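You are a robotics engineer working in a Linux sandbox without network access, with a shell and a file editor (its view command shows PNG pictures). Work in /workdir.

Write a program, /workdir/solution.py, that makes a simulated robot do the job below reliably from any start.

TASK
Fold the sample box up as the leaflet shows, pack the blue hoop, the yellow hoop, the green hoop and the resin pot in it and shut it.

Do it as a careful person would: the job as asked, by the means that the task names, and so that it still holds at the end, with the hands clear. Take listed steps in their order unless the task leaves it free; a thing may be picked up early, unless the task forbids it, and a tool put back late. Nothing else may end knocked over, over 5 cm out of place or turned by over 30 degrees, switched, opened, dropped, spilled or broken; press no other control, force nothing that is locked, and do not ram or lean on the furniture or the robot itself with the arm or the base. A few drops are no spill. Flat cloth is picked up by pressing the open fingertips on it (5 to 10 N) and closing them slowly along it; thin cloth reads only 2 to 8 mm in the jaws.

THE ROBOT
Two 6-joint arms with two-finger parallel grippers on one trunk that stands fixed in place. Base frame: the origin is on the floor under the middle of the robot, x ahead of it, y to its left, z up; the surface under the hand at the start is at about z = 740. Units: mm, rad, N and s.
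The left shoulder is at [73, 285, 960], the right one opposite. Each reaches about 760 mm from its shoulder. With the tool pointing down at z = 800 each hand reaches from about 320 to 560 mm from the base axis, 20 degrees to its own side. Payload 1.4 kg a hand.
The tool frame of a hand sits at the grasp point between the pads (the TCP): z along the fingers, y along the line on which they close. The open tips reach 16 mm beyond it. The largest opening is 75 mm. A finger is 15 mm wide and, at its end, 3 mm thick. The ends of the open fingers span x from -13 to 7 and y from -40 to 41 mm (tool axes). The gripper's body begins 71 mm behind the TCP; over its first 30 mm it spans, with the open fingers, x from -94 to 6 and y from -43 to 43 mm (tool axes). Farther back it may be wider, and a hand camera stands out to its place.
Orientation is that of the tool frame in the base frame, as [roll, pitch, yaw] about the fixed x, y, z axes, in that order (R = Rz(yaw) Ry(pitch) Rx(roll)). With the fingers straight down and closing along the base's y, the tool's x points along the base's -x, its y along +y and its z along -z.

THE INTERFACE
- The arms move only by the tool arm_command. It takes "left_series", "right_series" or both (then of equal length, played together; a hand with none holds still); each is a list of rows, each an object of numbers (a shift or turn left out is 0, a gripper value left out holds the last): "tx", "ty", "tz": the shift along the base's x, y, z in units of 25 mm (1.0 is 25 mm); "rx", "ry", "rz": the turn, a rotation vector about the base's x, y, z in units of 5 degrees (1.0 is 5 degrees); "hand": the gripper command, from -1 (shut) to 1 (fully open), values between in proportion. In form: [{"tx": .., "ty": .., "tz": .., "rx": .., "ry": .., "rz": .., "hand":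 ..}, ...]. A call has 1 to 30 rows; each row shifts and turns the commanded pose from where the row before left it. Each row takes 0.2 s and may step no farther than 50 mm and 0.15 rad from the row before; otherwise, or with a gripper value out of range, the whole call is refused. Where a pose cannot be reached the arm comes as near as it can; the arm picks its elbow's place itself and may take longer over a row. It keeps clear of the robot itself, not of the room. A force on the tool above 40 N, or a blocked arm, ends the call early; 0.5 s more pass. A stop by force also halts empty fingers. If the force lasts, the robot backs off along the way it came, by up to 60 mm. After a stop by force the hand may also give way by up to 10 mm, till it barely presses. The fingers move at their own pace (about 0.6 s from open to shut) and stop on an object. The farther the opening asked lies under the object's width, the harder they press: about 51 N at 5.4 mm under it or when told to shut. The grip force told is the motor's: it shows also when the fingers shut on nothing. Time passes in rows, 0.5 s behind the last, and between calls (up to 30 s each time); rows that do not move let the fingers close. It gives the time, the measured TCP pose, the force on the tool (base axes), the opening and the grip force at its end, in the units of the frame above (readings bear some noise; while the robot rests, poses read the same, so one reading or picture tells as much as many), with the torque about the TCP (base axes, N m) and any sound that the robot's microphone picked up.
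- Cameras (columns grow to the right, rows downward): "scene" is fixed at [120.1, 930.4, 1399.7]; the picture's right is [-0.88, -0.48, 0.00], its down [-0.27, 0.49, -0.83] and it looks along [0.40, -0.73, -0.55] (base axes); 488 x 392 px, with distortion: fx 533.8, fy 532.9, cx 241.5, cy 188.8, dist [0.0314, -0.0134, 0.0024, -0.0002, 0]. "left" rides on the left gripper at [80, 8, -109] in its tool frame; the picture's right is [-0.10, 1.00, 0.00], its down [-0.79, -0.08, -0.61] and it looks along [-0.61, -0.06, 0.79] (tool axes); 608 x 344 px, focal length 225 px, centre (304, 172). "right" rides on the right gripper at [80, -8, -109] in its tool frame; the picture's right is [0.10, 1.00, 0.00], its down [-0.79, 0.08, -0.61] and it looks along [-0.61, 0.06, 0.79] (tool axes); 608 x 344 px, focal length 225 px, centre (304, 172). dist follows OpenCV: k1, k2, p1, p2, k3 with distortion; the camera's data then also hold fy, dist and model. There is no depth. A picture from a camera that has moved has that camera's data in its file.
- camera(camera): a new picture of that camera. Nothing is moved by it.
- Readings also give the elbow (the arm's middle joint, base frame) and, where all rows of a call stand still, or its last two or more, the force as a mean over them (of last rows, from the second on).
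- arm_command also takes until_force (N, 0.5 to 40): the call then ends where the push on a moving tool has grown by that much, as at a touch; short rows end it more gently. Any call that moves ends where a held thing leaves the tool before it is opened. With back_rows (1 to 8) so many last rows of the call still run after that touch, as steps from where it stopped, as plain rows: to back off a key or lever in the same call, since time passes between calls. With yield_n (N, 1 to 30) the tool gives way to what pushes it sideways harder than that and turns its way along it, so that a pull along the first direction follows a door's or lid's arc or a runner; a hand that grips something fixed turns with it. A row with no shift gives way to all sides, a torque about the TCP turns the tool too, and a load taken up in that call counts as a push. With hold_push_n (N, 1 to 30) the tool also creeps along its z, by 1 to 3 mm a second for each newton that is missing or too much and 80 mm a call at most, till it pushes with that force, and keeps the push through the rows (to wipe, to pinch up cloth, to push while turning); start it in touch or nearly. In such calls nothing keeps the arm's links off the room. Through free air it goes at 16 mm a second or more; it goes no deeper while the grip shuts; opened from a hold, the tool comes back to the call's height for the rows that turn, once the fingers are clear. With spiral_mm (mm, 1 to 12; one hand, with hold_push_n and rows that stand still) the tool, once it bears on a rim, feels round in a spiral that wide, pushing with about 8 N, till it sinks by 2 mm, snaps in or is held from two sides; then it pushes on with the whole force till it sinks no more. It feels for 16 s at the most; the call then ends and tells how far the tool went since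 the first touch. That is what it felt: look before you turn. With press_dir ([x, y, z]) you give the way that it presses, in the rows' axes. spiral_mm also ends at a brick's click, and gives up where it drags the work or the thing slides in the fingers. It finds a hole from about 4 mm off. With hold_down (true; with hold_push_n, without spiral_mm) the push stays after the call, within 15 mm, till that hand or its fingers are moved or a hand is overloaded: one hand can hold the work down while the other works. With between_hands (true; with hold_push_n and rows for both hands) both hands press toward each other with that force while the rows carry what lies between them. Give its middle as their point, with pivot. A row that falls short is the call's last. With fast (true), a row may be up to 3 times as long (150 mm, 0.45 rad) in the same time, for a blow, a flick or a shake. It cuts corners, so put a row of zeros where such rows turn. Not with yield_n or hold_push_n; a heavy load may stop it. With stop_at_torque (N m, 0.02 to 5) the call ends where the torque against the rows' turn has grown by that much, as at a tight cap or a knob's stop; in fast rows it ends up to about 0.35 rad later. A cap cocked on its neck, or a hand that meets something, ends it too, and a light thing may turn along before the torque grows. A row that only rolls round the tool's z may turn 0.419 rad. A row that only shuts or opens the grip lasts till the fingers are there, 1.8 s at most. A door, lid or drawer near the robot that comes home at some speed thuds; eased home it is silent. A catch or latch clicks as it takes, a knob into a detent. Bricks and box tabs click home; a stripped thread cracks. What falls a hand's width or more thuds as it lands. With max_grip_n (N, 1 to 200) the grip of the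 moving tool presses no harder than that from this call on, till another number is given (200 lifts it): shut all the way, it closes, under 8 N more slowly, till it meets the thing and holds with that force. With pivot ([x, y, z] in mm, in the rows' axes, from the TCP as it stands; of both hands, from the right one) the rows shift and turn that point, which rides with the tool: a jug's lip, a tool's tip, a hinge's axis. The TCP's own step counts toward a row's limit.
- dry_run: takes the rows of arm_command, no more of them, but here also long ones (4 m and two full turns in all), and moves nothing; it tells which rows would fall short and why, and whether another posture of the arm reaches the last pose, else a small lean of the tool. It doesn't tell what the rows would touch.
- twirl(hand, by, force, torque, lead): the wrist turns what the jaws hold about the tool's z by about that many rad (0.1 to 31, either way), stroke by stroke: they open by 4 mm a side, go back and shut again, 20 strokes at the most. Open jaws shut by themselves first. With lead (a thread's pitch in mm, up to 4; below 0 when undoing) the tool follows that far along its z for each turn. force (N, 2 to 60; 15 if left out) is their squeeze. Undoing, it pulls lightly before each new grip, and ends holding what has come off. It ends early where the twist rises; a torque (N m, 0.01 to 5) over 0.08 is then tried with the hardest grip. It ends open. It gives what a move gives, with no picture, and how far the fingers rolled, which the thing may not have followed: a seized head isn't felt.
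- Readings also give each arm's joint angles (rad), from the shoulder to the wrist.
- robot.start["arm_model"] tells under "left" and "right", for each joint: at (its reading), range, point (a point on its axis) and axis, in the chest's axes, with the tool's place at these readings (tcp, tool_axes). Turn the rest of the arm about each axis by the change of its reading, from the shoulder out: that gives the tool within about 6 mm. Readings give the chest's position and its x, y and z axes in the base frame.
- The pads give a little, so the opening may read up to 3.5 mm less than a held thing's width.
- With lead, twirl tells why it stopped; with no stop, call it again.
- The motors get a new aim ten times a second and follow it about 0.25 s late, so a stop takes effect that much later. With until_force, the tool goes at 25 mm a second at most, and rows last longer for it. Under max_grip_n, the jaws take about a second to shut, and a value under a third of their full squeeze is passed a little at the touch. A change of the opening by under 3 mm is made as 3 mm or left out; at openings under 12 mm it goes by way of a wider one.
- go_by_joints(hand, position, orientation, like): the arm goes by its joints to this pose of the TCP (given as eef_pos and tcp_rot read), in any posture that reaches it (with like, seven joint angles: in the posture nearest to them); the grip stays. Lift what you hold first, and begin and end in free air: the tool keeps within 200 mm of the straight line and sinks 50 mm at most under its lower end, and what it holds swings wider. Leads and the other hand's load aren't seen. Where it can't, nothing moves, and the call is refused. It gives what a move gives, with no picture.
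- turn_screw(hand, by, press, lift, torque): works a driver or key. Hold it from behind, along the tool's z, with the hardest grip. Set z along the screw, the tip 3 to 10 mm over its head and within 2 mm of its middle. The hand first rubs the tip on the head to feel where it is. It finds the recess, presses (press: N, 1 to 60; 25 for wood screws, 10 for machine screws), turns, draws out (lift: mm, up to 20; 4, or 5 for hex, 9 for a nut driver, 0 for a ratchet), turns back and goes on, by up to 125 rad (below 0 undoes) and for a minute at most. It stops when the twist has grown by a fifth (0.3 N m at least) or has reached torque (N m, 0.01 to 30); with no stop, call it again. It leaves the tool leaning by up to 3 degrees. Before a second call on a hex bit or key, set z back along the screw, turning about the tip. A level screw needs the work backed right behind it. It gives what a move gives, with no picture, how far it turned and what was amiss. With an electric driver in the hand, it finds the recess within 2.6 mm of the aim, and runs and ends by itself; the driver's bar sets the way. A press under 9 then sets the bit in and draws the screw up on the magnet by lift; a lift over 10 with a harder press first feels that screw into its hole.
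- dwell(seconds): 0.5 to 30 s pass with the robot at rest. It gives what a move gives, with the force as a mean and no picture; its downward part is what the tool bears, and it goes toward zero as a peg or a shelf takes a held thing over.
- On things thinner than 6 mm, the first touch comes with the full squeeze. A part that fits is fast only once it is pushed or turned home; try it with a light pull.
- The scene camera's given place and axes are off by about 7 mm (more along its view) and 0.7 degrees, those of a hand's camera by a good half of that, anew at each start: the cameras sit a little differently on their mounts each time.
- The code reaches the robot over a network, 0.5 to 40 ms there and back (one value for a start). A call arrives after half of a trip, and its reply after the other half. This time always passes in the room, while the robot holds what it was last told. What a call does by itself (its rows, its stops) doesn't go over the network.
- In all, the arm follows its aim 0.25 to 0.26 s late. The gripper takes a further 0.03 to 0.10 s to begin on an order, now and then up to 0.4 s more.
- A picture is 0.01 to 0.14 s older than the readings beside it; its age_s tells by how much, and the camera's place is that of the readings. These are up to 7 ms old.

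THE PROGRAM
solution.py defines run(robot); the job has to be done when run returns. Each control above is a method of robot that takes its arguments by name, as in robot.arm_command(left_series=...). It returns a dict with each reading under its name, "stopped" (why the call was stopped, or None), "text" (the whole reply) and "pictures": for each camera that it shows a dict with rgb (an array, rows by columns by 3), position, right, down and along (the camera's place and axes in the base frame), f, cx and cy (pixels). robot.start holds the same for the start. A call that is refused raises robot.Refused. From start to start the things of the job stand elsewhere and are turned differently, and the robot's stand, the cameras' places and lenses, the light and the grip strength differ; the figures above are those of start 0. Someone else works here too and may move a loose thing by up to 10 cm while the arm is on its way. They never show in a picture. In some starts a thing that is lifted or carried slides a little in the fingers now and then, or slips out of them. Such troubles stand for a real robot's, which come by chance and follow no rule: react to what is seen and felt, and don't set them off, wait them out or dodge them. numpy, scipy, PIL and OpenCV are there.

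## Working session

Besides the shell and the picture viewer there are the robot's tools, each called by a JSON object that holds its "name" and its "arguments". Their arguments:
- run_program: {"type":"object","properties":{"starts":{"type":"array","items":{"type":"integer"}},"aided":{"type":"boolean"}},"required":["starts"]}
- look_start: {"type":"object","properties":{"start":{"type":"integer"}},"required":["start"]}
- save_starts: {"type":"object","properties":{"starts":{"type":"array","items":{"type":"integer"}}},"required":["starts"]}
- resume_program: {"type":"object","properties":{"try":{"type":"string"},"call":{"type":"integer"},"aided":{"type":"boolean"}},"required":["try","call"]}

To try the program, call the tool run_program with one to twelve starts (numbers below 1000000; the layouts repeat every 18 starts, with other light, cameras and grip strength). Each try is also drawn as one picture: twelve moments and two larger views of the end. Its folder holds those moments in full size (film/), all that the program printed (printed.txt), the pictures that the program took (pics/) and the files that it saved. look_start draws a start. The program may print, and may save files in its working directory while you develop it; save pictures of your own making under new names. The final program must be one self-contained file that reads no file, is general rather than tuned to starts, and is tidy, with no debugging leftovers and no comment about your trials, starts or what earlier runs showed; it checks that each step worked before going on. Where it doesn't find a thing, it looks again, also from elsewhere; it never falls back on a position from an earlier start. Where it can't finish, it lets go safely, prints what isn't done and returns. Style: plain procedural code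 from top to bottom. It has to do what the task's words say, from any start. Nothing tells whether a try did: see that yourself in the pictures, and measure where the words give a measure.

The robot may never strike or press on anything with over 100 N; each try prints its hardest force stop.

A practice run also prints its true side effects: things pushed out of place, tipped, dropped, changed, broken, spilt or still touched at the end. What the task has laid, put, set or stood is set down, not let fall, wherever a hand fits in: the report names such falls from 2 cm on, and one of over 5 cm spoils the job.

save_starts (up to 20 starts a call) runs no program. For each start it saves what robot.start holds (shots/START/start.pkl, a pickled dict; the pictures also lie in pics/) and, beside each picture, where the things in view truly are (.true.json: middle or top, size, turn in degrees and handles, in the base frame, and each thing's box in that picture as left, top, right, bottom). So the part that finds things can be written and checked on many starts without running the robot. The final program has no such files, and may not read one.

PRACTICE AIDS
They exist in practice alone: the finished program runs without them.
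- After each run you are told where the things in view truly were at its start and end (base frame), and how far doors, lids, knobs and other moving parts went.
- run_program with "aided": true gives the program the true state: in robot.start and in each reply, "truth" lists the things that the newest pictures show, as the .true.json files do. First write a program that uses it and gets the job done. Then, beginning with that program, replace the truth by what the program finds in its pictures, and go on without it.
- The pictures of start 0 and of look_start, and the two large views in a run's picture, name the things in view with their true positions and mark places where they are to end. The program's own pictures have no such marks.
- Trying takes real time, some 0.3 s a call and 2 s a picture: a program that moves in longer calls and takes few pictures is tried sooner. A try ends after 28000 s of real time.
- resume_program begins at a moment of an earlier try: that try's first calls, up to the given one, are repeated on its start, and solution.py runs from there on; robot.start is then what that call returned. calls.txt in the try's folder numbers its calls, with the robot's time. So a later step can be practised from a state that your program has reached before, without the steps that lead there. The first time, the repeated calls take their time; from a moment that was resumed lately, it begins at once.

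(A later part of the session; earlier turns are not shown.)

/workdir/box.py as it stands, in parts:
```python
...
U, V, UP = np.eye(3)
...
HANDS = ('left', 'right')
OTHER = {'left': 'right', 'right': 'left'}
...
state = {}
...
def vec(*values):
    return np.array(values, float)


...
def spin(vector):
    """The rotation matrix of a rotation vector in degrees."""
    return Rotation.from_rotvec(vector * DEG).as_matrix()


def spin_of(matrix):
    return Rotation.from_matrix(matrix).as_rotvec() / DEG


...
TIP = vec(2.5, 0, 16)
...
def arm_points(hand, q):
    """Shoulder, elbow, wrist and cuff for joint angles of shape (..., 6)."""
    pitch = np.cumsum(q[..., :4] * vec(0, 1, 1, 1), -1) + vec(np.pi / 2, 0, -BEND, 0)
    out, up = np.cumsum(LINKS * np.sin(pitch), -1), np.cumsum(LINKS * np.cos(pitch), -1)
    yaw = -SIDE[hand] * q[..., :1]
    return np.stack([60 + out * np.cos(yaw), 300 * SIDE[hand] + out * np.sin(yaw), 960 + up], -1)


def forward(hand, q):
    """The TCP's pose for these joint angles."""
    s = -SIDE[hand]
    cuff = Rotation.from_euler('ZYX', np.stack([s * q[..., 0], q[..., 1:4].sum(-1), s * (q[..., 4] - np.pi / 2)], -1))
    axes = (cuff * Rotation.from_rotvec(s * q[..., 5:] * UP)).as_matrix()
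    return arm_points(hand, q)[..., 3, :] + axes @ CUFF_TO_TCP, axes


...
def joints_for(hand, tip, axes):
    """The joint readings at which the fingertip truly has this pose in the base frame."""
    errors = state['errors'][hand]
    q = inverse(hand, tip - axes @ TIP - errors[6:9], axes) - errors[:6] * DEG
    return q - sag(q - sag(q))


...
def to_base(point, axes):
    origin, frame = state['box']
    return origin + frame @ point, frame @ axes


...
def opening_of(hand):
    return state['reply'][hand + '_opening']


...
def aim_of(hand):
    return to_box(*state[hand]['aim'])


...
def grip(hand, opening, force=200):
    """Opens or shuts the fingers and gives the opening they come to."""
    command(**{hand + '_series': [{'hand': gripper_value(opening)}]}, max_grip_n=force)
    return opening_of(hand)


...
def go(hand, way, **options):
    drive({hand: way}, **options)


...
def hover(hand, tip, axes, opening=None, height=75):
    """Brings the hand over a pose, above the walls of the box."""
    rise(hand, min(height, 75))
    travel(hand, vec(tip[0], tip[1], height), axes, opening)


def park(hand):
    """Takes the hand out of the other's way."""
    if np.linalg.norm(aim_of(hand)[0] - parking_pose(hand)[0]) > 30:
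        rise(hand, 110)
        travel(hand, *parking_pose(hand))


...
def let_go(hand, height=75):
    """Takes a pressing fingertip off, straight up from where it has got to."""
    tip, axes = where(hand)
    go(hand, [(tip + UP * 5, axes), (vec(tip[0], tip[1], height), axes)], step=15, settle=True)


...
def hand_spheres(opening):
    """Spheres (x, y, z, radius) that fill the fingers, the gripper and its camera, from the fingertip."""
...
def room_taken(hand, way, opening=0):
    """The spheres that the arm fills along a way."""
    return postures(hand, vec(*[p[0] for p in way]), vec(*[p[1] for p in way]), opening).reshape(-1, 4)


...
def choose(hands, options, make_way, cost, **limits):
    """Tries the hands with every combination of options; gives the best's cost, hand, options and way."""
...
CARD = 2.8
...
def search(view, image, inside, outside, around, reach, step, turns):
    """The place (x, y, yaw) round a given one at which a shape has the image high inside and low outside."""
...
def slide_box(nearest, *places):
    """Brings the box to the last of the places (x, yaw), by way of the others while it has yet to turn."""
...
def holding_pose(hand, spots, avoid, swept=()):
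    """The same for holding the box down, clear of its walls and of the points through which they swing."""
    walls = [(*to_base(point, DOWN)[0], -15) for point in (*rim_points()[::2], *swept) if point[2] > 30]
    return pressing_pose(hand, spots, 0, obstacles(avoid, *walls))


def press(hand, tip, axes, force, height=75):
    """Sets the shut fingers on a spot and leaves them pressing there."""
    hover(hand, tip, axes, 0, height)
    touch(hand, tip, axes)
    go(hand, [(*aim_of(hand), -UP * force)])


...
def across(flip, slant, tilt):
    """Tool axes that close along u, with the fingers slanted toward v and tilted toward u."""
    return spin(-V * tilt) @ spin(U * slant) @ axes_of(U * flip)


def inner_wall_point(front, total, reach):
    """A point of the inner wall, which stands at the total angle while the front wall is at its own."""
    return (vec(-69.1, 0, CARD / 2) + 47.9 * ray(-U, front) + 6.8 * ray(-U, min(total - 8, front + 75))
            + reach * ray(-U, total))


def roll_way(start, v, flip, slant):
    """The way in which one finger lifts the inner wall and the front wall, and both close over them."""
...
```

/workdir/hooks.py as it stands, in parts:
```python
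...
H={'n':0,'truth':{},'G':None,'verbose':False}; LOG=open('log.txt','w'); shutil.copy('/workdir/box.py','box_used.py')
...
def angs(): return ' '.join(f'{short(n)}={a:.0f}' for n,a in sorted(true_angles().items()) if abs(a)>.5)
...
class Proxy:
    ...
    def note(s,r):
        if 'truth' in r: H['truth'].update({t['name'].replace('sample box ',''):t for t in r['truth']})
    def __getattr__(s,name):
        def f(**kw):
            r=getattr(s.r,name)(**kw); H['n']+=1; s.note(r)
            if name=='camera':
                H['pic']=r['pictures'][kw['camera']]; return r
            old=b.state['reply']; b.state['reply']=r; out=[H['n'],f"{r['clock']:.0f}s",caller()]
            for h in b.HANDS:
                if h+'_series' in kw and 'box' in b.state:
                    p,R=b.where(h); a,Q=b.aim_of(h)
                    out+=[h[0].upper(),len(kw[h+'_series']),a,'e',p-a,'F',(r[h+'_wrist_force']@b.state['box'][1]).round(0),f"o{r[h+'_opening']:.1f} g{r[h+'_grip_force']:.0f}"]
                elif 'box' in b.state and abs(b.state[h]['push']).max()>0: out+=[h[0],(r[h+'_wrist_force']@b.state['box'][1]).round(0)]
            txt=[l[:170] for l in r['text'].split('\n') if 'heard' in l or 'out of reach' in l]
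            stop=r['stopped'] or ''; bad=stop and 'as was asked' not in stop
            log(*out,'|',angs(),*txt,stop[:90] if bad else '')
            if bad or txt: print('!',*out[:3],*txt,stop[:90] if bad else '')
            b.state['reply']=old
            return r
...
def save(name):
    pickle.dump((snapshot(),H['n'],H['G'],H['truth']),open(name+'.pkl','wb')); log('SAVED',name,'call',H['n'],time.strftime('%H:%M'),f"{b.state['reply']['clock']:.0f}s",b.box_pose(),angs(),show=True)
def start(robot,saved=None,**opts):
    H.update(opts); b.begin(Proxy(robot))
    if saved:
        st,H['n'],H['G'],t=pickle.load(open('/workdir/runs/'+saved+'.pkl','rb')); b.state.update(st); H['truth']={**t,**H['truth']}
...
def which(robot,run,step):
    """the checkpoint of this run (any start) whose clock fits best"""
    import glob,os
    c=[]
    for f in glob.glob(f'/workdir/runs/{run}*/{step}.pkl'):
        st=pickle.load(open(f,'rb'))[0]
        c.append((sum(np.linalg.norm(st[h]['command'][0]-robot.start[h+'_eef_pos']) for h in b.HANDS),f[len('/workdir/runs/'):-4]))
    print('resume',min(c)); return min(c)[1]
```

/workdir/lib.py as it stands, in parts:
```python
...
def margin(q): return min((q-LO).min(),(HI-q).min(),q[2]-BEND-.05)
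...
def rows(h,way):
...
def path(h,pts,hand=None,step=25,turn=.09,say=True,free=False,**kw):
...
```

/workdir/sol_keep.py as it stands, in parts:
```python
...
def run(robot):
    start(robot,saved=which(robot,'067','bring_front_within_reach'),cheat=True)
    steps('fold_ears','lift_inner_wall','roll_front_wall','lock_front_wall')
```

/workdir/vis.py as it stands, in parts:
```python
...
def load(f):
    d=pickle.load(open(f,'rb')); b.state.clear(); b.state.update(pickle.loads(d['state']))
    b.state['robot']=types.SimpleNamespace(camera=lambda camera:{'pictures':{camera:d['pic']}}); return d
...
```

```bash
cd /workdir; cat > t11.py <<'EOF'
from box import *
import pickle
np.set_printoptions(precision=1,suppress=True,linewidth=200)
state.update(pickle.load(open('runs/077_start0/squeezed.pkl','rb'))[0])
print(state['errors'])
for tip in (vec(-186.8,54.7,25.6),vec(-184.7,54.9,25.9),vec(-177.4,58.3,10)):
    a=across(-1,10,24); q=joints_for('left',*to_base(tip,a)); t,R=forward('left',q)
    print(to_base(tip,a)[0], t+R@TIP)
    sp=hand_spheres(0); c=t+R@TIP+sp[:,:3]@R.T
    g=np.hypot(np.maximum(0,c[:,0]-156),np.maximum(0,c[:,2]-850))-sp[:,3]; i=g.argmin(); print(g.min(),sp[i],c[i])
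    sp=room_taken('left',[(tip,a)]); g=np.hypot(np.maximum(0,sp[:,0]-156),np.maximum(0,sp[:,2]-850))-sp[:,3]; i=g.argmin(); print(g.min(),sp[i])
EOF
python t11.py; grep -h frame runs/07[0-6]*/log.txt runs/06[6-9]*/log.txt | cut -c1-230
```

```text
{'left': array([-0.4,  0.7,  0.5, -3. , -0.8, -0.8, -0.1,  2.5,  5.2, -0.2, -0.3, -0.3, -0.7, -2. ,  6.1]), 'right': array([-0.6,  1.1,  0.1, -3.2, -0.9, -0.7,  0.1, -2.5,  3.9,  0.2, -0.6,  0.2,  4.3, -0.9,  2.4])}
[259.5 177.7 765.6] [253.8 180.  759. ]
7.2429938959551805 [  77.5    0.  -125.    22. ] [183.9  97.6 858.8]
12.01294980579371 [186.  195.5 846.5  18. ]
[261.6 177.2 765.9] [255.8 179.5 759.3]
9.283983280507904 [  77.5    0.  -125.    22. ] [185.9  97.1 859.1]
14.071808180173434 [188.1 195.1 846.8  18. ]
[269.6 178.2 750. ] [264.5 179.7 743.7]
16.5288211969999 [  77.5    0.  -125.    22. ] [194.5  97.5 843.6]
18.83878394500877 [196.8  98.8 850.2  22. ]
frame [13.1 -2.7 -0.6] [ 0.7  0.4 -0.3 -2.8  0.2  1.4 -1.7  3.6  2.7  0.4  0.1 -0.1  7.6  1.7 -2.3] [-0.9  1.1  0.4 -1.6 -0.7 -0.4  1.7 -3.6  3.5 -0.3 -0.4 -0.1  5.4 -0.3 -0.6]
frame [-3.4 -1.8 -0.1] [ 0.2  0.6  0.5  0.2  1.2  0.5 -1.5 -2.2  3.3 -0.  -0.  -0.2  8.6  0.5 -5.8] [-1.2  0.8  0.7  2.4 -0.9 -2.6  1.5  2.2  1.3 -0.3 -0.1  0.   2.5 -0.4 -3.6]
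frame [13.9  1.2 -0. ] [-0.5  0.6  0.5 -3.  -0.2 -1.1 -0.  -1.8  5.4 -0.1 -0.   0.2  1.5 -1.3 -2.9] [-0.5  1.5 -0.  -2.4  0.3 -1.1  0.   1.8  6.5 -0.3  0.1 -0.1  7.5  3.5  3.3]
frame [13.8  0.1 -0.2] [-0.4  0.7  0.4 -2.9 -0.8 -0.7 -0.1  2.7  5.1 -0.2 -0.4 -0.2 -0.9 -1.8  6.3] [-0.5  1.   0.1 -3.1 -0.8 -0.7  0.1 -2.7  3.3  0.2 -0.6  0.2  4.4 -0.9  2.3]
frame [13.7  0.2 -0.2] [-0.4  0.7  0.5 -3.  -0.8 -0.8 -0.1  2.5  5.2 -0.2 -0.3 -0.3 -0.7 -2.   6.1] [-0.6  1.1  0.1 -3.2 -0.9 -0.7  0.1 -2.5  3.9  0.2 -0.6  0.2  4.3 -0.9  2.4]
frame [-3.5 -1.7 -0.1] [ 0.3  0.6  0.5  0.3  1.2  0.6 -1.5 -1.7  3.1 -0.  -0.  -0.2  8.6  0.5 -5.8] [-1.1  0.9  0.6  2.4 -0.9 -2.5  1.5  1.7  1.5 -0.3 -0.   0.   2.6 -0.5 -3.9]
frame [14.3  0.8 -0.1] [-0.5  0.5  0.4 -2.9 -0.1 -1.1 -0.1 -1.9  4.6 -0.2  0.   0.2  1.6 -1.6 -3. ] [-0.5  1.5  0.  -2.3  0.3 -1.2  0.1  1.9  6.4 -0.3 -0.1 -0.1  7.6  3.7  3.7]
```

```bash
cd /workdir; cat >> t11.py <<'EOF'
for tip in (vec(-186.8,54.7,25.6),vec(-184.7,54.9,25.9),vec(-177.4,58.3,10),vec(-150,58,36)):
    a=across(-1,10,24); q=joints_for('left',*to_base(tip,a)); print(np.round(np.minimum(q-LOW,HIGH-q),2).tolist(), arm_points('left',q).ravel())
EOF
python t11.py | tail -4; grep -n -i "reach" runs/077_start0/calls.txt | cut -c1-300 | tail -5; grep -h -i "meet\|body" runs/0*/printed.txt | cut -c1-260 | sort | uniq -c | sort -rn | head -8
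```

```text
[2.42, 1.5, 0.14, 1.47, 1.24, 0.21] [  76.5  288.8  960.    68.7  294.1 1223.8  169.2  225.8 1002.8  188.8  212.5  932.7]
[2.43, 1.51, 0.15, 1.47, 1.25, 0.22] [  76.6  288.8  960.    69.9  293.3 1223.9  171.1  225.3 1003.1  190.9  212.   933. ]
[2.46, 1.65, 0.15, 1.33, 1.26, 0.25] [  76.9  289.4  960.   101.7  273.8 1222.4  178.7  225.5  987.1  199.4  212.5  917.2]
[2.49, 1.56, 0.28, 1.53, 1.27, 0.28] [  77.3  289.9  960.    83.4  286.3 1223.9  202.9  216.5 1013.1  224.4  204.   943.4]
      1 right hand would fall short: row 20, 21, 22, 23, 24, 25, 26, 27, 28, 29 (row 20: the arm would meet the other arm; short by 11.0 mm and 0.0 rad; another posture of the arm reaches the last pose)
      1 dict_keys(['stopped', 'text', 'left hand would fall short', 'truth', 'pictures']) left hand would fall short: row 24, 25, 26, 27, 28, 29 (row 24: the arm would meet the robot's body; short by 10.0 mm and 0.0 rad; no clear posture reaches the last pose from her
      1 TEXT 66 right hand out of reach, approached as far as the arm can: row 8 (row 8: the arm would meet the robot's body; short by 7.0 mm and 0.0 rad)
      1 TEXT 64 right hand out of reach, approached as far as the arm can: row 4 (row 4: the arm would meet the robot's body; short by 4.0 mm and 0.0 rad)
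      1 TEXT 502 left hand out of reach, approached as far as the arm can: row 10 (row 10: the arm would meet the other arm; short by 8.0 mm and 0.035 rad)
      1 TEXT 463 left hand out of reach, approached as far as the arm can: row 1 (row 1: the arm would meet the other arm; short by 5.0 mm and 0.035 rad)
      1 TEXT 462 left hand out of reach, approached as far as the arm can: row 2 (row 2: the arm would meet the other arm; short by 11.0 mm and 0.035 rad)
      1 TEXT 456 left hand out of reach, approached as far as the arm can: row 1 (row 1: the arm would meet the other arm; short by 5.0 mm and 0.035 rad)
```

```bash
cd /workdir; cat > solution.py <<'EOF'
import sys; sys.path.insert(0,'/workdir')
from hooks import *
from box import *
import box as b
def run(robot):
    start(robot,saved=which(robot,'076','lift_inner_wall'),cheat=True)
    for h in HANDS: park(h)
    hand='left'
    for z,ax in ((25,across(-1,10,24)),(10,across(-1,10,24)),(10,across(-1,-27,24)),(100,across(-1,10,0))):
        v=55 if ax[1,2]>0 else -57
        keep=dict(state[hand]); rows=[]; 
        way=[(vec(-100,v,100),ax),(vec(-120,v,z),ax)]+[(vec(u,v,z),ax) for u in range(-150,-260,-5)]
        cur=state[hand]['command']; qs=[]
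        for p in way:
            q=joints_for(hand,*to_base(*p)); t=forward(hand,q); qs.append(q)
            rows.append(dict(zip(('tx','ty','tz','rx','ry','rz'),map(float,np.r_[(t[0]-cur[0])/25,spin_of(t[1]@cur[1].T)/5])))); cur=t
        r=robot.dry_run(left_series=rows); m=re.search(r'row (\d+)',r['text']); print(z,v,r['text'][-230:])
        if m: i=int(m[1])-1; print(way[i][0],qs[i].round(2).tolist())
    slide_box(70,(440,-20))
    save('slid')
    start_=state['angles']['wall top']
    cost,hand,(end,),way=choose(HANDS,[(1,-1)],lambda end: roll_way(start_,end*57,end,end*27),lambda end:0,opening=50,room=30)
    helper=OTHER[hand]; print(cost,hand,end)
    spots=[vec(u,v,CARD) for u in (35,60,93) for v in (-50,0,50)]
    swept=[inner_wall_point(90,total,52)+V*v for total in range(120,211,15) for v in range(-84,85,12)]
    c,pose=holding_pose(helper,spots,room_taken(hand,way[1::3],50),swept); print(c,pose)
    park(helper)
    hover(hand,*way[0][:2],0)
    press(helper,*pose,18)
    go(hand,way[:1],settle=True)
    go(hand,way[1:2],settle=True)
    go(hand,way[2:7],step=5)
    go(hand,way[7:10],step=5)
    for p in way[10:]: go(hand,[p],step=5)
    grip(hand,0,12)
    tip,axes=aim_of(hand); C=vec(-70.5,tip[1],49)
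    for t in (-6,-2,2):
        a=across(end,end*27,t); go(hand,[(C+spin(-V*t)@(-UP*(49-tip[2])+U*opening_of(hand)/2),a)])
    state['roll']=hand,end
    save('squeezed')
    let_go(helper)
    grip(hand,0,7)
    save('free')
    tip,axes=aim_of(hand)
    for z in np.arange(tip[2]-2,4,-2):
        go(hand,[(vec(tip[0],tip[1],z),axes)])
        if state['clicks'] or state['reply'][hand+'_wrist_force'][2]>27: break
    save('end')
EOF
sed -i 's/f.{short(n)}={a:.0f}. for n,a in sorted(true_angles().items()) if abs(a)>.5/f"{short(n)}={a:.{1 if H.get(\x27fine\x27) and \x27side\x27 in n else 0}f}" for n,a in sorted(true_angles().items()) if abs(a)>.5/' hooks.py; grep -n "def angs" hooks.py; sed -i "s/cheat=True)/cheat=True,fine=True)/" solution.py; python -c "import hooks; hooks.H['fine']=1; hooks.H['truth']={'left side':{'now':88.23}}; print(hooks.angs())"
```

```text
14:def angs(): return ' '.join(f"{short(n)}={a:.{1 if H.get('fine') and 'side' in n else 0}f}" for n,a in sorted(true_angles().items()) if abs(a)>.5)
ls=88.2
```

{"name": "resume_program", "arguments": {"try": "076_start0", "call": 304, "aided": true}}

```text
start 0: the program ran to its end; ended at 661 s after 47 calls; force stops 0; side effects: sample box right front ear is still touched; sample box left front ear is still touched; picture: runs/079_start0/film.png
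truly, at the start (base frame, mm): sample box middle [375.0, 17.0, 741.0], turned -80.0 degrees; blue hoop middle [428.0, -212.0, 758.0], turned 169.0 degrees; sample box inside top [377.0, 17.0, 743.0], turned -80.0 degrees; yellow hoop middle [350.0, -197.0, 758.0], turned 169.0 degrees; green hoop middle [413.0, -295.0, 758.0], turned 169.0 degrees; resin pot middle [334.0, -280.0, 759.0], turned 169.0 degrees; sample box front wall middle [283.0, 1.0, 741.0], turned to -0.0 degrees (shut 90.0, open 0.0); sample box wall top middle [256.0, -3.0, 741.0], turned to -0.0 degrees (shut 90.0, open 0.0); sample box inner wall middle [230.0, -8.0, 741.0], turned to -0.0 degrees (shut 90.0, open 0.0); sample box left front ear middle [263.0, 110.0, 741.0], turned to -0.0 degrees (shut 90.0, open 0.0); sample box right front ear middle [300.0, -108.0, 741.0], turned to -0.0 degrees (shut 90.0, open 0.0); sample board middle [381.0, -246.0, 744.0], turned 169.0 degrees; sample box left side middle [357.0, 126.0, 741.0], turned to 0.0 degrees (shut 90.0, open 0.0); sample box right side middle [394.0, -92.0, 741.0], turned to 0.0 degrees (shut 90.0, open 0.0); sample box back wall middle [467.0, 33.0, 741.0], turned to -0.0 degrees (shut 90.0, open 0.0); sample box left back ear middle [448.0, 141.0, 741.0], turned to 0.0 degrees (shut 90.0, open 0.0)
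truly, at the end (base frame, mm): sample box middle [426.0, 66.0, 742.0], turned -109.0 degrees; blue hoop middle [428.0, -216.0, 758.0], turned 171.0 degrees; sample box inside top [428.0, 66.0, 743.0], turned -109.0 degrees; yellow hoop middle [349.0, -202.0, 758.0], turned 171.0 degrees; green hoop middle [414.0, -298.0, 758.0], turned 171.0 degrees; resin pot middle [335.0, -285.0, 759.0], turned 171.0 degrees; sample box right front ear middle [345.0, 33.0, 766.0], turned to 90.5 degrees (shut 90.0, open 0.0); sample box front wall middle [338.0, 97.0, 743.0], turned to 4.4 degrees (shut 90.0, open 0.0); sample box right back ear middle [469.0, -13.0, 766.0], turned to 88.2 degrees (shut 90.0, open 0.0); sample box inner wall middle [313.0, 106.0, 776.0], turned to 3.2 degrees (shut 90.0, open 0.0); sample box wall top middle [315.0, 105.0, 749.0], turned to 77.3 degrees (shut 90.0, open 0.0); sample box right side middle [397.0, -16.0, 766.0], turned to 88.7 degrees (shut 90.0, open 0.0); sample box back wall middle [514.0, 35.0, 742.0], turned to -0.1 degrees (shut 90.0, open 0.0); sample box left front ear middle [383.0, 147.0, 770.0], turned to 87.3 degrees (shut 90.0, open 0.0); sample box left back ear middle [512.0, 104.0, 770.0], turned to 83.8 degrees (shut 90.0, open 0.0); sample box right lid wing middle [567.0, -89.0, 742.0], turned to 0.1 degrees (shut 90.0, open 0.0)
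truly, parts that move: sample box front wall turns from 90 (shut) to 0 (open) degrees: -0 at the start, -0.1 to 16.6 on the way, 4.4 at the end; sample box wall top turns from 90 (shut) to 0 (open) degrees: -0 at the start, -0 to 141.3 on the way, 77.3 at the end; sample box inner wall turns from 90 (shut) to 0 (open) degrees: -0 at the start, -0 to 13.5 on the way, 3.2 at the end; sample box left front ear turns from 90 (shut) to 0 (open) degrees: -0 at the start, -0 to 99.6 on the way, 87.3 at the end; sample box right front ear turns from 90 (shut) to 0 (open) degrees: -0 at the start, -0 to 98.1 on the way, 90.5 at the end; sample box left side turns from 90 (shut) to 0 (open) degrees: 0 at the start, 0 to 90.2 on the way, 80 at the end; sample box right side turns from 90 (shut) to 0 (open) degrees: 0 at the start, 0 to 88.7 on the way, 88.7 at the end; sample box back wall turns from 90 (shut) to 0 (open) degrees: -0 at the start, -0.7 to 10.7 on the way, -0.1 at the end
resume (np.float64(7.1189805166596125), '076_start0/lift_inner_wall')
25 55 left hand would fall short: row 10, 11, 12, 13, 14, 15, 16, 17, 18, 19, 20, 21, 22, 23, 24 (row 10: the arm would meet the robot's body; short by 6.0 mm and 0.0 rad; no clear posture reaches the last pose from here)
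[-185.   55.   25.] [0.59, -0.02, 2.91, -0.07, 1.86, 1.84]
10 55 left hand would fall short: row 9, 10, 11, 12, 13, 14, 15, 16, 17, 18, 19, 20, 21, 22, 23, 24 (row 9: the arm would meet the robot's body; short by 5.0 mm and 0.0 rad; no clear posture reaches the last pose from here)
[-180.   55.   10.] [0.58, 0.11, 2.91, -0.2, 1.86, 1.83]
10 -57 left hand would fall short: row 12, 13, 14, 15, 16, 17, 18, 19, 20, 21, 22, 23, 24 (row 12: the arm would meet the robot's body; short by 4.0 mm and 0.0 rad; no clear posture reaches the last pose from here)
[-195.  -57.   10.] [0.59, 0.5, 2.93, -0.79, 1.24, 1.84]
100 55 every row is in reach
SAVED slid call 313 03:56 616s [438.4  69.7 -19.7] iw=3 lbe=84 lfe=86 ls=80.7 rbe=88 rfe=90 rs=82.7 wt=24
8.017945912154275 left -1
5.388099915626881 (array([ 93. , -50. ,   4.5]), array([[ 0.2, -1. , -0. ],
       [-0.9, -0.2,  0.4],
       [-0.4, -0. , -0.9]]))
SAVED squeezed call 337 03:57 652s [438.4  69.7 -19.7] fw=4 iw=3 lbe=84 lfe=88 ls=79.9 rbe=88 rfe=90 rs=83.6 wt=77
SAVED free call 339 03:57 655s [438.4  69.7 -19.7] bw=-1 fw=4 iw=3 lbe=84 lfe=88 ls=79.9 rbe=88 rfe=90 rs=83.6 wt=77
SAVED end call 347 03:58 661s [438.4  69.7 -19.7] fw=4 iw=3 lbe=84 lfe=87 ls=80.0 rbe=88 rfe=90 rs=88.7 wt=77
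```

```bash
cd /workdir; grep -v "^30[0-9]\|^31[0-3]" runs/079_start0/log.txt | cut -c1-200 | sed 's/lbe=84 //; s/rbe=88 //' | head -32
```

```text
CHOOSE carry:1042<slide_box:1062 0 left (1, 0, 1, 0)
SAVED slid call 313 03:56 616s [438.4  69.7 -19.7] iw=3 lfe=86 ls=80.7 rfe=90 rs=82.7 wt=24
CHOOSE run:22 8 left (-1,)
314 619s travel:317<hover:329 L 14 [-184.   -58.8   75. ] e [-2.1  0.8  0.1] F [0. 1. 1.] o0.0 g40 | iw=3 lfe=86 ls=80.7 rfe=90 rs=82.7 wt=24 
315 622s travel:317<hover:329 R 13 [ 93. -50.  75.] e [-0.2 -2.   0.9] F [-2. -2. -1.] o0.0 g40 | iw=3 lfe=86 ls=80.7 rfe=90 rs=82.7 wt=24 
316 624s touch:341<press:1097 R 5 [ 93.  -50.   12.5] e [-0.7  2.   0.9] F [-1. -1.  2.] o0.0 g39 | iw=3 lfe=86 ls=80.7 rfe=90 rs=82.7 wt=24 
317 626s touch:342<press:1097 R 5 [ 93.  -50.   -1.5] e [-1.2  2.8  3.2] F [ 1. -0.  5.] o0.0 g39 | iw=3 lfe=86 ls=80.6 rfe=90 rs=82.7 wt=24 
318 627s press:1098<run:29 R 5 [ 93.  -50.    1.7] e [-3.  -1.1 -6.3] F [-2. -4. 26.] o0.0 g40 | iw=3 lfe=86 ls=80.6 rfe=90 rs=82.7 wt=24 
319 628s run:30 L 3 [-184.   -58.8   24.2] e [-5.3  0.1 -2.3] F [-1. -1.  0.] o0.0 g39 r [-2. -2. 26.] | iw=3 lfe=86 ls=80.6 rfe=90 rs=82.7 wt=24 
320 629s run:31 L 1 [-178.6  -65.6   12. ] e [ 2.   1.4 -1.3] F [-2.  1.  1.] o0.0 g39 r [-2. -2. 26.] | iw=3 lfe=86 ls=80.6 rfe=90 rs=82.7 wt=24 
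321 632s run:32 L 11 [-148.5  -65.6   40. ] e [5.2 0.1 3.3] F [-2.  1. -1.] o0.0 g39 r [-2. -4. 26.] | fw=8 iw=11 lfe=86 ls=80.6 rfe=90 rs=82.7 wt=53 
322 634s run:33 L 7 [-125.8  -65.6   57.7] e [-0.8 -0.3  1. ] F [-4.  1. -1.] o0.0 g40 r [-1. -4. 27.] | bw=3 fw=12 iw=13 lfe=86 ls=80.6 rfe=90 rs=82.7 wt=62 
323 636s run:34 L 3 [-119.7  -57.    62.2] e [-4.1 -6.1  4.8] F [-4. -3. -1.] o19.4 g0 r [-1. -3. 27.] | bw=6 fw=15 iw=13 lfe=86 ls=80.6 rfe=90 rs=82.7 wt=71 
324 636s run:34 L 2 [-110.8  -57.    66.5] e [-4.4 -5.7  5.5] F [-4. -2.  1.] o39.6 g0 r [-0. -3. 27.] | bw=11 fw=17 iw=14 lfe=86 ls=80.6 rfe=90 rs=82.7 wt=90 
325 638s run:34 L 3 [-98.4 -57.   67.7] e [ 2.8 -2.8  4.7] F [-2. -1.  2.] o54.6 g0 r [-2. -3. 26.] | fw=4 iw=8 lfe=86 ls=80.5 rfe=90 rs=82.7 wt=83 
326 639s run:34 L 4 [-79.5 -57.   66.6] e [ 0.9 -2.9  4.2] F [-3. -1.  1.] o54.6 g0 r [-2. -4. 27.] | fw=8 iw=10 lfe=86 ls=80.5 rfe=90 rs=82.7 wt=96 
327 640s run:34 L 3 [-66.4 -57.   60.9] e [-1.7 -2.8  2.2] F [-3. -1.  2.] o54.6 g0 r [-2. -4. 26.] | fw=5 iw=11 lfe=86 ls=80.5 rfe=90 rs=82.7 wt=110 
328 641s run:34 L 3 [-60.3 -57.   51.9] e [ 1.  -2.6  3.8] F [-2.  1.  3.] o54.6 g0 r [-2. -3. 26.] | fw=6 iw=11 lfe=86 ls=80.5 rfe=90 rs=82.7 wt=122 
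329 642s run:34 L 2 [-55.  -57.   45.5] e [-0.6 -2.1  2.3] F [-2. -0.  3.] o48.2 g0 r [-2. -4. 27.] | fw=8 iw=11 lfe=88 ls=80.5 rfe=90 rs=82.7 wt=130 
330 643s run:34 L 2 [-52.6 -57.   41.1] e [-3.3 -1.5  1.7] F [-3. -1.  2.] o40.6 g0 r [-2. -3. 27.] | fw=8 iw=11 lfe=90 ls=80.4 rfe=91 rs=82.7 wt=133 
331 644s run:34 L 2 [-53.4 -57.   35.5] e [-1.1 -1.9  3.7] F [-2. -0.  2.] o36.4 g1 r [-2. -3. 27.] | fw=9 iw=11 lfe=92 ls=80.3 rfe=92 rs=82.6 wt=136 
332 645s run:34 L 2 [-56.  -57.   30.4] e [ 1.3 -2.   5.2] F [-2. -0.  3.] o31.2 g0 r [-2. -4. 27.] | fw=7 iw=11 lfe=93 ls=80.2 rfe=93 rs=82.6 wt=138 
333 646s run:34 L 2 [-59.9 -57.   26.4] e [ 4.2 -1.9  5.1] F [-1. -1.  2.] o26.0 g1 r [-2. -3. 27.] | fw=5 iw=11 lfe=94 ls=80.2 rfe=98 rs=82.6 wt=141 
334 648s grip:206<run:35 L 1 [-59.9 -57.   26.4] e [-6.1 -1.7  5.3] F [-4.  1.  3.] o5.4 g11 r [-1. -3. 27.] | bw=1 fw=4 iw=3 lfe=100 ls=80.0 rfe=96 rs=83.3 wt=77 
335 650s run:38 L 1 [-70.2 -57.   26.2] e [ 1.1 -2.3  5.2] F [0. 1. 0.] o3.6 g9 r [-1. -3. 27.] | fw=4 iw=3 lfe=88 ls=79.9 rfe=92 rs=83.3 wt=77 
336 651s run:38 L 1 [-69.5 -57.   26.3] e [ 0.3 -1.9  4.1] F [ 1. -1.  0.] o2.8 g9 r [-1. -3. 26.] | fw=4 iw=3 lfe=88 ls=79.9 rfe=90 rs=83.3 wt=77 
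337 652s run:38 L 1 [-68.3 -57.   26.4] e [-1.5 -1.7  3.8] F [0. 0. 0.] o2.8 g9 r [-1. -4. 27.] | fw=4 iw=3 lfe=88 ls=79.9 rfe=90 rs=83.6 wt=77 
SAVED squeezed call 337 03:57 652s [438.4  69.7 -19.7] fw=4 iw=3 lfe=88 ls=79.9 rfe=90 rs=83.6 wt=77
338 655s let_go:349<run:41 R 11 [ 90.1 -51.4  75. ] e [ 0.9  0.6 -0.8] F [-1.  0. -1.] o0.0 g40 | bw=-1 fw=4 iw=3 lfe=88 ls=79.9 rfe=90 rs=83.6 wt=77 
339 655s grip:206<run:42 L 1 [-68.3 -57.   26.4] e [ 0.5 -1.9  4. ] F [-0.  1.  1.] o2.8 g10 | bw=-1 fw=4 iw=3 lfe=88 ls=79.9 rfe=90 rs=83.6 wt=77 
SAVED free call 339 03:57 655s [438.4  69.7 -19.7] bw=-1 fw=4 iw=3 lfe=88 ls=79.9 rfe=90 rs=83.6 wt=77
340 656s run:46 L 1 [-68.3 -57.   24.4] e [-0.  -2.2  5.1] F [-1.  2.  5.] o2.8 g10 | bw=-1 fw=4 iw=3 lfe=88 ls=79.9 rfe=90 rs=84.0 wt=77 
```

```bash
cd /workdir
python - <<'EOF'
import re
s=open('solution.py').read()
i=s.index("    for h in HANDS: park(h)"); j=s.index("    start_=state")
s=s[:i]+s[j:]
s=s.replace("'076','lift_inner_wall'","'079','slid'").replace("for u in (35,60,93) for v in (-50,0,50)","for u in (20,40) for v in (-45,0,45)")
open('solution.py','w').write(s)
EOF
```

```text
(no output)
```

{"name": "resume_program", "arguments": {"try": "079_start0", "call": 313, "aided": true}}

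```text
start 0: the program crashed; ended at 612 s after 1 calls; force stops 1, the hardest at 58 N; side effects: sample box left side is still touched; picture: runs/080_start0/film.png
truly, at the start (base frame, mm): sample box middle [375.0, 17.0, 741.0], turned -80.0 degrees; blue hoop middle [428.0, -212.0, 758.0], turned 169.0 degrees; sample box inside top [377.0, 17.0, 743.0], turned -80.0 degrees; yellow hoop middle [350.0, -197.0, 758.0], turned 169.0 degrees; green hoop middle [413.0, -295.0, 758.0], turned 169.0 degrees; resin pot middle [334.0, -280.0, 759.0], turned 169.0 degrees; sample box front wall middle [283.0, 1.0, 741.0], turned to -0.0 degrees (shut 90.0, open 0.0); sample box wall top middle [256.0, -3.0, 741.0], turned to -0.0 degrees (shut 90.0, open 0.0); sample box inner wall middle [230.0, -8.0, 741.0], turned to -0.0 degrees (shut 90.0, open 0.0); sample box left front ear middle [263.0, 110.0, 741.0], turned to -0.0 degrees (shut 90.0, open 0.0); sample box right front ear middle [300.0, -108.0, 741.0], turned to -0.0 degrees (shut 90.0, open 0.0); sample board middle [381.0, -246.0, 744.0], turned 169.0 degrees; sample box left side middle [357.0, 126.0, 741.0], turned to 0.0 degrees (shut 90.0, open 0.0); sample box right side middle [394.0, -92.0, 741.0], turned to 0.0 degrees (shut 90.0, open 0.0); sample box back wall middle [467.0, 33.0, 741.0], turned to -0.0 degrees (shut 90.0, open 0.0); sample box left back ear middle [448.0, 141.0, 741.0], turned to 0.0 degrees (shut 90.0, open 0.0)
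truly, at the end (base frame, mm): sample box middle [408.0, 66.0, 742.0], turned -115.0 degrees; blue hoop middle [428.0, -216.0, 758.0], turned 171.0 degrees; sample box inside top [410.0, 65.0, 744.0], turned -115.0 degrees; yellow hoop middle [349.0, -202.0, 758.0], turned 171.0 degrees; green hoop middle [414.0, -298.0, 758.0], turned 171.0 degrees; resin pot middle [335.0, -285.0, 759.0], turned 171.0 degrees; sample box left side middle [444.0, 144.0, 767.0], turned to 92.0 degrees (shut 90.0, open 0.0); sample box left back ear middle [496.0, 91.0, 765.0], turned to 83.8 degrees (shut 90.0, open 0.0); sample box left front ear middle [370.0, 146.0, 766.0], turned to 85.6 degrees (shut 90.0, open 0.0); sample box back wall middle [493.0, 27.0, 741.0], turned to 0.7 degrees (shut 90.0, open 0.0); sample box front wall middle [324.0, 105.0, 743.0], turned to -0.0 degrees (shut 90.0, open 0.0); sample box wall top middle [299.0, 116.0, 745.0], turned to 24.5 degrees (shut 90.0, open 0.0); sample box right back ear middle [443.0, -19.0, 769.0], turned to 88.2 degrees (shut 90.0, open 0.0); sample box right front ear middle [324.0, 38.0, 771.0], turned to 89.7 degrees (shut 90.0, open 0.0); sample box inner wall middle [277.0, 126.0, 758.0], turned to 3.4 degrees (shut 90.0, open 0.0); sample box right side middle [371.0, -15.0, 766.0], turned to 82.7 degrees (shut 90.0, open 0.0)
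truly, parts that move: sample box front wall turns from 90 (shut) to 0 (open) degrees: -0 at the start, -0 to -0 on the way, -0 at the end; sample box wall top turns from 90 (shut) to 0 (open) degrees: -0 at the start, -0 to 24.5 on the way, 24.5 at the end; sample box inner wall turns from 90 (shut) to 0 (open) degrees: -0 at the start, -0 to 3.4 on the way, 3.4 at the end; sample box left front ear turns from 90 (shut) to 0 (open) degrees: -0 at the start, -0 to 85.6 on the way, 85.6 at the end; sample box right front ear turns from 90 (shut) to 0 (open) degrees: -0 at the start, -0 to 89.7 on the way, 89.7 at the end; sample box left side turns from 90 (shut) to 0 (open) degrees: 0 at the start, 0 to 92 on the way, 92 at the end; sample box right side turns from 90 (shut) to 0 (open) degrees: 0 at the start, 0 to 82.8 on the way, 82.7 at the end; sample box back wall turns from 90 (shut) to 0 (open) degrees: -0 at the start, -0.1 to 0.7 on the way, 0.7 at the end
resume (np.float64(166.0933855554466), '079_start0/slid')
8.017945912154275 left -1
20.755146192220977 (array([ 20. , -45. ,   4.9]), array([[-0.5, -0.8, -0.1],
       [-0.8,  0.4,  0.5],
       [-0.4,  0.3, -0.9]]))
! 314 612s travel:317<hover:329 stopped in row 6 (left hand): the force on the tool passed its limit at 58 N (the readings
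Traceback (most recent call last):
  File "solution.py", line 14, in run
    hover(hand,*way[0][:2],0)
    ~~~~~^^^^^^^^^^^^^^^^^^^^
  File "/workdir/box.py", line 329, in hover
    travel(hand, vec(tip[0], tip[1], height), axes, opening)
    ~~~~~~^^^^^^^^^^^^^^^^^^^^^^^^^^^^^^^^^^^^^^^^^^^^^^^^^^
  File "/workdir/box.py", line 317, in travel
    go(hand, way, step=45, turn=8, settle=True, **options)
    ~~^^^^^^^^^^^^^^^^^^^^^^^^^^^^^^^^^^^^^^^^^^^^^^^^^^^^
  File "/workdir/box.py", line 281, in go
    drive({hand: way}, **options)
    ~~~~~^^^^^^^^^^^^^^^^^^^^^^^^
  File "/workdir/box.py", line 272, in drive
    raise RuntimeError(f'the arm was held up ({stop or "out of reach"})')
RuntimeError: the arm was held up (stopped in row 6 (left hand): the force on the tool passed its limit at 58 N (the readings are from after the stop); the commanded pose is now the measured one)
```

```bash
cd /workdir; cat runs/080_start0/log.txt | cut -c1-200 | sed 's/lbe=84 //; s/rbe=88 //' | tail -n +4
```

```text
(no output)
```

```bash
cd /workdir; python - <<'EOF'
s=open('hooks.py').read()
s=s.replace("r=getattr(s.r,name)(**kw); H['n']+=1; s.note(r)","r=getattr(s.r,name)(**kw)\n            if name=='dry_run': return r\n            H['n']+=1; s.note(r)")
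s=s.replace("print('resume',min(c)); return","print('resume',min(c)); assert min(c)[0]<70; return")
open('hooks.py','w').write(s)
import pickle
f='runs/079_start0/slid.pkl'; x=list(pickle.load(open(f,'rb'))); x[1]=309; pickle.dump(tuple(x),open(f,'wb'))
EOF
grep -n "616\|^30[789]\|^31[01]" runs/079_start0/calls.txt | cut -c1-120 | tail -6
```

```text
307:307 601.4 s dry_run
308:308 601.4 s dry_run
309:309 601.5 s dry_run
310:310 603.6 s arm_command
311:311 605.0 s arm_command
```

{"name": "resume_program", "arguments": {"try": "079_start0", "call": 309, "aided": true}}

```text
start 0: the program crashed; ended at 601 s after 0 calls; force stops 0; side effects: none; picture: runs/081_start0/film.png
truly, at the start (base frame, mm): sample box middle [375.0, 17.0, 741.0], turned -80.0 degrees; blue hoop middle [428.0, -212.0, 758.0], turned 169.0 degrees; sample box inside top [377.0, 17.0, 743.0], turned -80.0 degrees; yellow hoop middle [350.0, -197.0, 758.0], turned 169.0 degrees; green hoop middle [413.0, -295.0, 758.0], turned 169.0 degrees; resin pot middle [334.0, -280.0, 759.0], turned 169.0 degrees; sample box front wall middle [283.0, 1.0, 741.0], turned to -0.0 degrees (shut 90.0, open 0.0); sample box wall top middle [256.0, -3.0, 741.0], turned to -0.0 degrees (shut 90.0, open 0.0); sample box inner wall middle [230.0, -8.0, 741.0], turned to -0.0 degrees (shut 90.0, open 0.0); sample box left front ear middle [263.0, 110.0, 741.0], turned to -0.0 degrees (shut 90.0, open 0.0); sample box right front ear middle [300.0, -108.0, 741.0], turned to -0.0 degrees (shut 90.0, open 0.0); sample board middle [381.0, -246.0, 744.0], turned 169.0 degrees; sample box left side middle [357.0, 126.0, 741.0], turned to 0.0 degrees (shut 90.0, open 0.0); sample box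 right side middle [394.0, -92.0, 741.0], turned to 0.0 degrees (shut 90.0, open 0.0); sample box back wall middle [467.0, 33.0, 741.0], turned to -0.0 degrees (shut 90.0, open 0.0); sample box left back ear middle [448.0, 141.0, 741.0], turned to 0.0 degrees (shut 90.0, open 0.0)
truly, at the end (base frame, mm): sample box middle [405.0, 69.0, 742.0], turned -108.0 degrees; blue hoop middle [428.0, -216.0, 758.0], turned 171.0 degrees; sample box inside top [407.0, 68.0, 743.0], turned -108.0 degrees; yellow hoop middle [349.0, -202.0, 758.0], turned 171.0 degrees; green hoop middle [414.0, -298.0, 758.0], turned 171.0 degrees; resin pot middle [335.0, -285.0, 759.0], turned 171.0 degrees; sample board middle [382.0, -251.0, 744.0], turned 171.0 degrees; sample box left front ear middle [359.0, 148.0, 770.0], turned to 85.6 degrees (shut 90.0, open 0.0); sample box left side middle [433.0, 155.0, 765.0], turned to 80.3 degrees (shut 90.0, open 0.0); sample box inner wall middle [268.0, 113.0, 755.0], turned to 3.4 degrees (shut 90.0, open 0.0); sample box wall top middle [291.0, 105.0, 743.0], turned to 24.5 degrees (shut 90.0, open 0.0); sample box front wall middle [316.0, 97.0, 742.0], turned to -0.0 degrees (shut 90.0, open 0.0); sample box left back ear middle [490.0, 109.0, 770.0], turned to 83.8 degrees (shut 90.0, open 0.0); sample box right front ear middle [324.0, 31.0, 769.0], turned to 89.7 degrees (shut 90.0, open 0.0); sample box right side middle [378.0, -16.0, 765.0], turned to 82.8 degrees (shut 90.0, open 0.0); sample box right back ear middle [450.0, -11.0, 769.0], turned to 88.2 degrees (shut 90.0, open 0.0)
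truly, parts that move: sample box front wall turns from 90 (shut) to 0 (open) degrees: -0 at the start, -0 to -0 on the way, -0 at the end; sample box wall top turns from 90 (shut) to 0 (open) degrees: -0 at the start, -0 to 24.5 on the way, 24.5 at the end; sample box inner wall turns from 90 (shut) to 0 (open) degrees: -0 at the start, -0 to 3.4 on the way, 3.4 at the end; sample box left front ear turns from 90 (shut) to 0 (open) degrees: -0 at the start, -0 to 85.6 on the way, 85.6 at the end; sample box right front ear turns from 90 (shut) to 0 (open) degrees: -0 at the start, -0 to 89.7 on the way, 89.7 at the end; sample box left side turns from 90 (shut) to 0 (open) degrees: 0 at the start, 0 to 80.3 on the way, 80.3 at the end; sample box right side turns from 90 (shut) to 0 (open) degrees: 0 at the start, 0 to 82.8 on the way, 82.8 at the end; sample box back wall turns from 90 (shut) to 0 (open) degrees: -0 at the start, -0 to -0 on the way, 0 at the end
resume (np.float64(288.7401630570104), '079_start0/slid')
Traceback (most recent call last):
  File "solution.py", line 6, in run
    start(robot,saved=which(robot,'079','slid'),cheat=True,fine=True)
                      ~~~~~^^^^^^^^^^^^^^^^^^^^
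  File "/workdir/hooks.py", line 85, in which
    print('resume',min(c)); assert min(c)[0]<70; return min(c)[1]
                                   ^^^^^^^^^^^^
AssertionError
```

```bash
cd /workdir; cat runs/081_start0/log.txt | cut -c1-200 | sed 's/lbe=84 //; s/rbe=88 //' | tail -n +4
```

```text
(no output)
```

```bash
cd /workdir; sed -n 303,320p runs/079_start0/calls.txt | cut -c1-80; head -14 runs/079_start0/log.txt | cut -c1-90
```

```text
303 598.0 s arm_command
304 598.0 s camera
305 601.3 s arm_command
306 601.4 s dry_run
307 601.4 s dry_run
308 601.4 s dry_run
309 601.5 s dry_run
310 603.6 s arm_command
311 605.0 s arm_command
312 608.6 s arm_command
313 609.5 s arm_command
314 610.5 s arm_command
315 611.6 s arm_command
316 615.8 s arm_command
317 615.8 s camera
318 619.4 s arm_command
319 622.5 s arm_command
320 624.0 s arm_command
305 601s travel:317<park:336 R 14 [   8.7 -415.5  190. ] e [-2.5 -2.3  1.5] F [1. 0. 1.] o
CHOOSE carry:1042<slide_box:1062 0 left (1, 0, 1, 0)
306 604s travel:317<hover:329 L 8 [-0.  89.8 75. ] e [ 1.1  0.  -0.5] F [-2.  0. -1.] o43.
307 605s carry:1046<slide_box:1062 L 4 [-0.  89.8 29. ] e [-1.4 -1.   0.1] F [0. 1. 0.] o4
308 609s grip:206<carry:1047 L 1 [-0.  89.8 29. ] e [-0.2 -1.5 -1.9] F [-1.  1.  1.] o2.6 
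309 610s carry:1048<slide_box:1062 L 2 [21.2 97.9 29. ] e [-1.7 -1.5 -0.8] F [-3.  0.  0.]
310 610s grip:206<carry:1049 L 1 [21.2 97.9 29. ] e [-2.8 -0.8 -0.3] F [-4.  0.  2.] o39.6
311 612s carry:1050<slide_box:1062 L 3 [21.2 97.9 79. ] e [ 0.9  0.6 -0.3] F [ 0. -0. -1.]
312 616s travel:317<view_from_above:843 L 18 [ 23.4  23.5 185.7] e [-2.8 -1.2 -0.2] F [ 1.
313 LOOK l observe:848<carry:1053 True 242 0.99 [438.4  69.7 -19.7] err [ 1.5 -0.3  0.5] r
SAVED slid call 313 03:56 616s [438.4  69.7 -19.7] iw=3 lbe=84 lfe=86 ls=80.7 rbe=88 rfe=9
CHOOSE run:22 8 left (-1,)
314 619s travel:317<hover:329 L 14 [-184.   -58.8   75. ] e [-2.1  0.8  0.1] F [0. 1. 1.] 
315 622s travel:317<hover:329 R 13 [ 93. -50.  75.] e [-0.2 -2.   0.9] F [-2. -2. -1.] o0.
```

```bash
cd /workdir; python - <<'EOF'
s=open('hooks.py').read()
s=s.replace("r=getattr(s.r,name)(**kw)\n            if name=='dry_run': return r\n            H['n']+=1; s.note(r)","r=getattr(s.r,name)(**kw); H['n']+=1\n            if name=='dry_run': return r\n            s.note(r)")
open('hooks.py','w').write(s)
import pickle
f='runs/079_start0/slid.pkl'; x=list(pickle.load(open(f,'rb'))); x[1]=317; pickle.dump(tuple(x),open(f,'wb'))
EOF
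```

```text
(no output)
```

{"name": "resume_program", "arguments": {"try": "079_start0", "call": 317, "aided": true}}

```text
start 0: the program ran to its end; ended at 661 s after 34 calls; force stops 0; side effects: sample box front is still touched; sample box inner is still touched; sample box roll is still touched; picture: runs/082_start0/film.png
truly, at the start (base frame, mm): sample box middle [375.0, 17.0, 741.0], turned -80.0 degrees; blue hoop middle [428.0, -212.0, 758.0], turned 169.0 degrees; sample box inside top [377.0, 17.0, 743.0], turned -80.0 degrees; yellow hoop middle [350.0, -197.0, 758.0], turned 169.0 degrees; green hoop middle [413.0, -295.0, 758.0], turned 169.0 degrees; resin pot middle [334.0, -280.0, 759.0], turned 169.0 degrees; sample box front wall middle [283.0, 1.0, 741.0], turned to -0.0 degrees (shut 90.0, open 0.0); sample box wall top middle [256.0, -3.0, 741.0], turned to -0.0 degrees (shut 90.0, open 0.0); sample box inner wall middle [230.0, -8.0, 741.0], turned to -0.0 degrees (shut 90.0, open 0.0); sample box left front ear middle [263.0, 110.0, 741.0], turned to -0.0 degrees (shut 90.0, open 0.0); sample box right front ear middle [300.0, -108.0, 741.0], turned to -0.0 degrees (shut 90.0, open 0.0); sample board middle [381.0, -246.0, 744.0], turned 169.0 degrees; sample box left side middle [357.0, 126.0, 741.0], turned to 0.0 degrees (shut 90.0, open 0.0); sample box right side middle [394.0, -92.0, 741.0], turned to 0.0 degrees (shut 90.0, open 0.0); sample box back wall middle [467.0, 33.0, 741.0], turned to -0.0 degrees (shut 90.0, open 0.0); sample box left back ear middle [448.0, 141.0, 741.0], turned to 0.0 degrees (shut 90.0, open 0.0)
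truly, at the end (base frame, mm): sample box middle [433.0, 68.0, 741.0], turned -109.0 degrees; blue hoop middle [428.0, -216.0, 758.0], turned 171.0 degrees; sample box inside top [435.0, 67.0, 743.0], turned -109.0 degrees; yellow hoop middle [349.0, -202.0, 758.0], turned 171.0 degrees; resin pot middle [335.0, -285.0, 759.0], turned 171.0 degrees; sample box right front ear middle [352.0, 35.0, 766.0], turned to 90.0 degrees (shut 90.0, open 0.0); sample box wall top middle [372.0, 89.0, 791.0], turned to 68.7 degrees (shut 90.0, open 0.0); sample box inner wall middle [376.0, 88.0, 768.0], turned to 107.2 degrees (shut 90.0, open 0.0); sample box front wall middle [368.0, 91.0, 766.0], turned to 90.5 degrees (shut 90.0, open 0.0); sample box right side middle [404.0, -14.0, 766.0], turned to 88.3 degrees (shut 90.0, open 0.0); sample box right back ear middle [476.0, -11.0, 766.0], turned to 88.2 degrees (shut 90.0, open 0.0); sample box left front ear middle [391.0, 144.0, 766.0], turned to 90.0 degrees (shut 90.0, open 0.0); sample box back wall middle [521.0, 37.0, 742.0], turned to -0.0 degrees (shut 90.0, open 0.0); sample box left back ear middle [518.0, 102.0, 766.0], turned to 83.8 degrees (shut 90.0, open 0.0); sample box left side middle [462.0, 150.0, 766.0], turned to 88.3 degrees (shut 90.0, open 0.0); sample box lid middle [604.0, 8.0, 742.0], turned to 0.0 degrees (shut 90.0, open 0.0)
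truly, parts that move: sample box front wall turns from 90 (shut) to 0 (open) degrees: -0 at the start, -0 to 91.6 on the way, 90.5 at the end; sample box wall top turns from 90 (shut) to 0 (open) degrees: -0 at the start, -0 to 68.7 on the way, 68.7 at the end; sample box inner wall turns from 90 (shut) to 0 (open) degrees: -0 at the start, -0 to 120.8 on the way, 107.2 at the end; sample box left front ear turns from 90 (shut) to 0 (open) degrees: -0 at the start, -0 to 98.8 on the way, 90 at the end; sample box right front ear turns from 90 (shut) to 0 (open) degrees: -0 at the start, -0 to 101.1 on the way, 90 at the end; sample box left side turns from 90 (shut) to 0 (open) degrees: 0 at the start, 0 to 89.6 on the way, 88.3 at the end; sample box right side turns from 90 (shut) to 0 (open) degrees: 0 at the start, 0 to 88.3 on the way, 88.3 at the end; sample box back wall turns from 90 (shut) to 0 (open) degrees: -0 at the start, -0.1 to -0 on the way, -0 at the end
resume (np.float64(5.206654194582848), '079_start0/slid')
8.017945912154275 left -1
20.755146192220977 (array([ 20. , -45. ,   4.9]), array([[-0.5, -0.8, -0.1],
       [-0.8,  0.4,  0.5],
       [-0.4,  0.3, -0.9]]))
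SAVED squeezed call 341 04:03 651s [438.4  69.7 -19.7] fw=90 iw=108 lbe=84 lfe=91 ls=86.6 rbe=88 rfe=91 rs=86.6 wt=48
SAVED free call 343 04:03 655s [438.4  69.7 -19.7] fw=90 iw=120 lbe=84 lfe=90 ls=87.4 rbe=88 rfe=90 rs=87.4 wt=50
SAVED end call 351 04:03 661s [438.4  69.7 -19.7] fw=90 iw=107 lbe=84 lfe=90 ls=88.3 rbe=88 rfe=90 rs=88.3 wt=69
```

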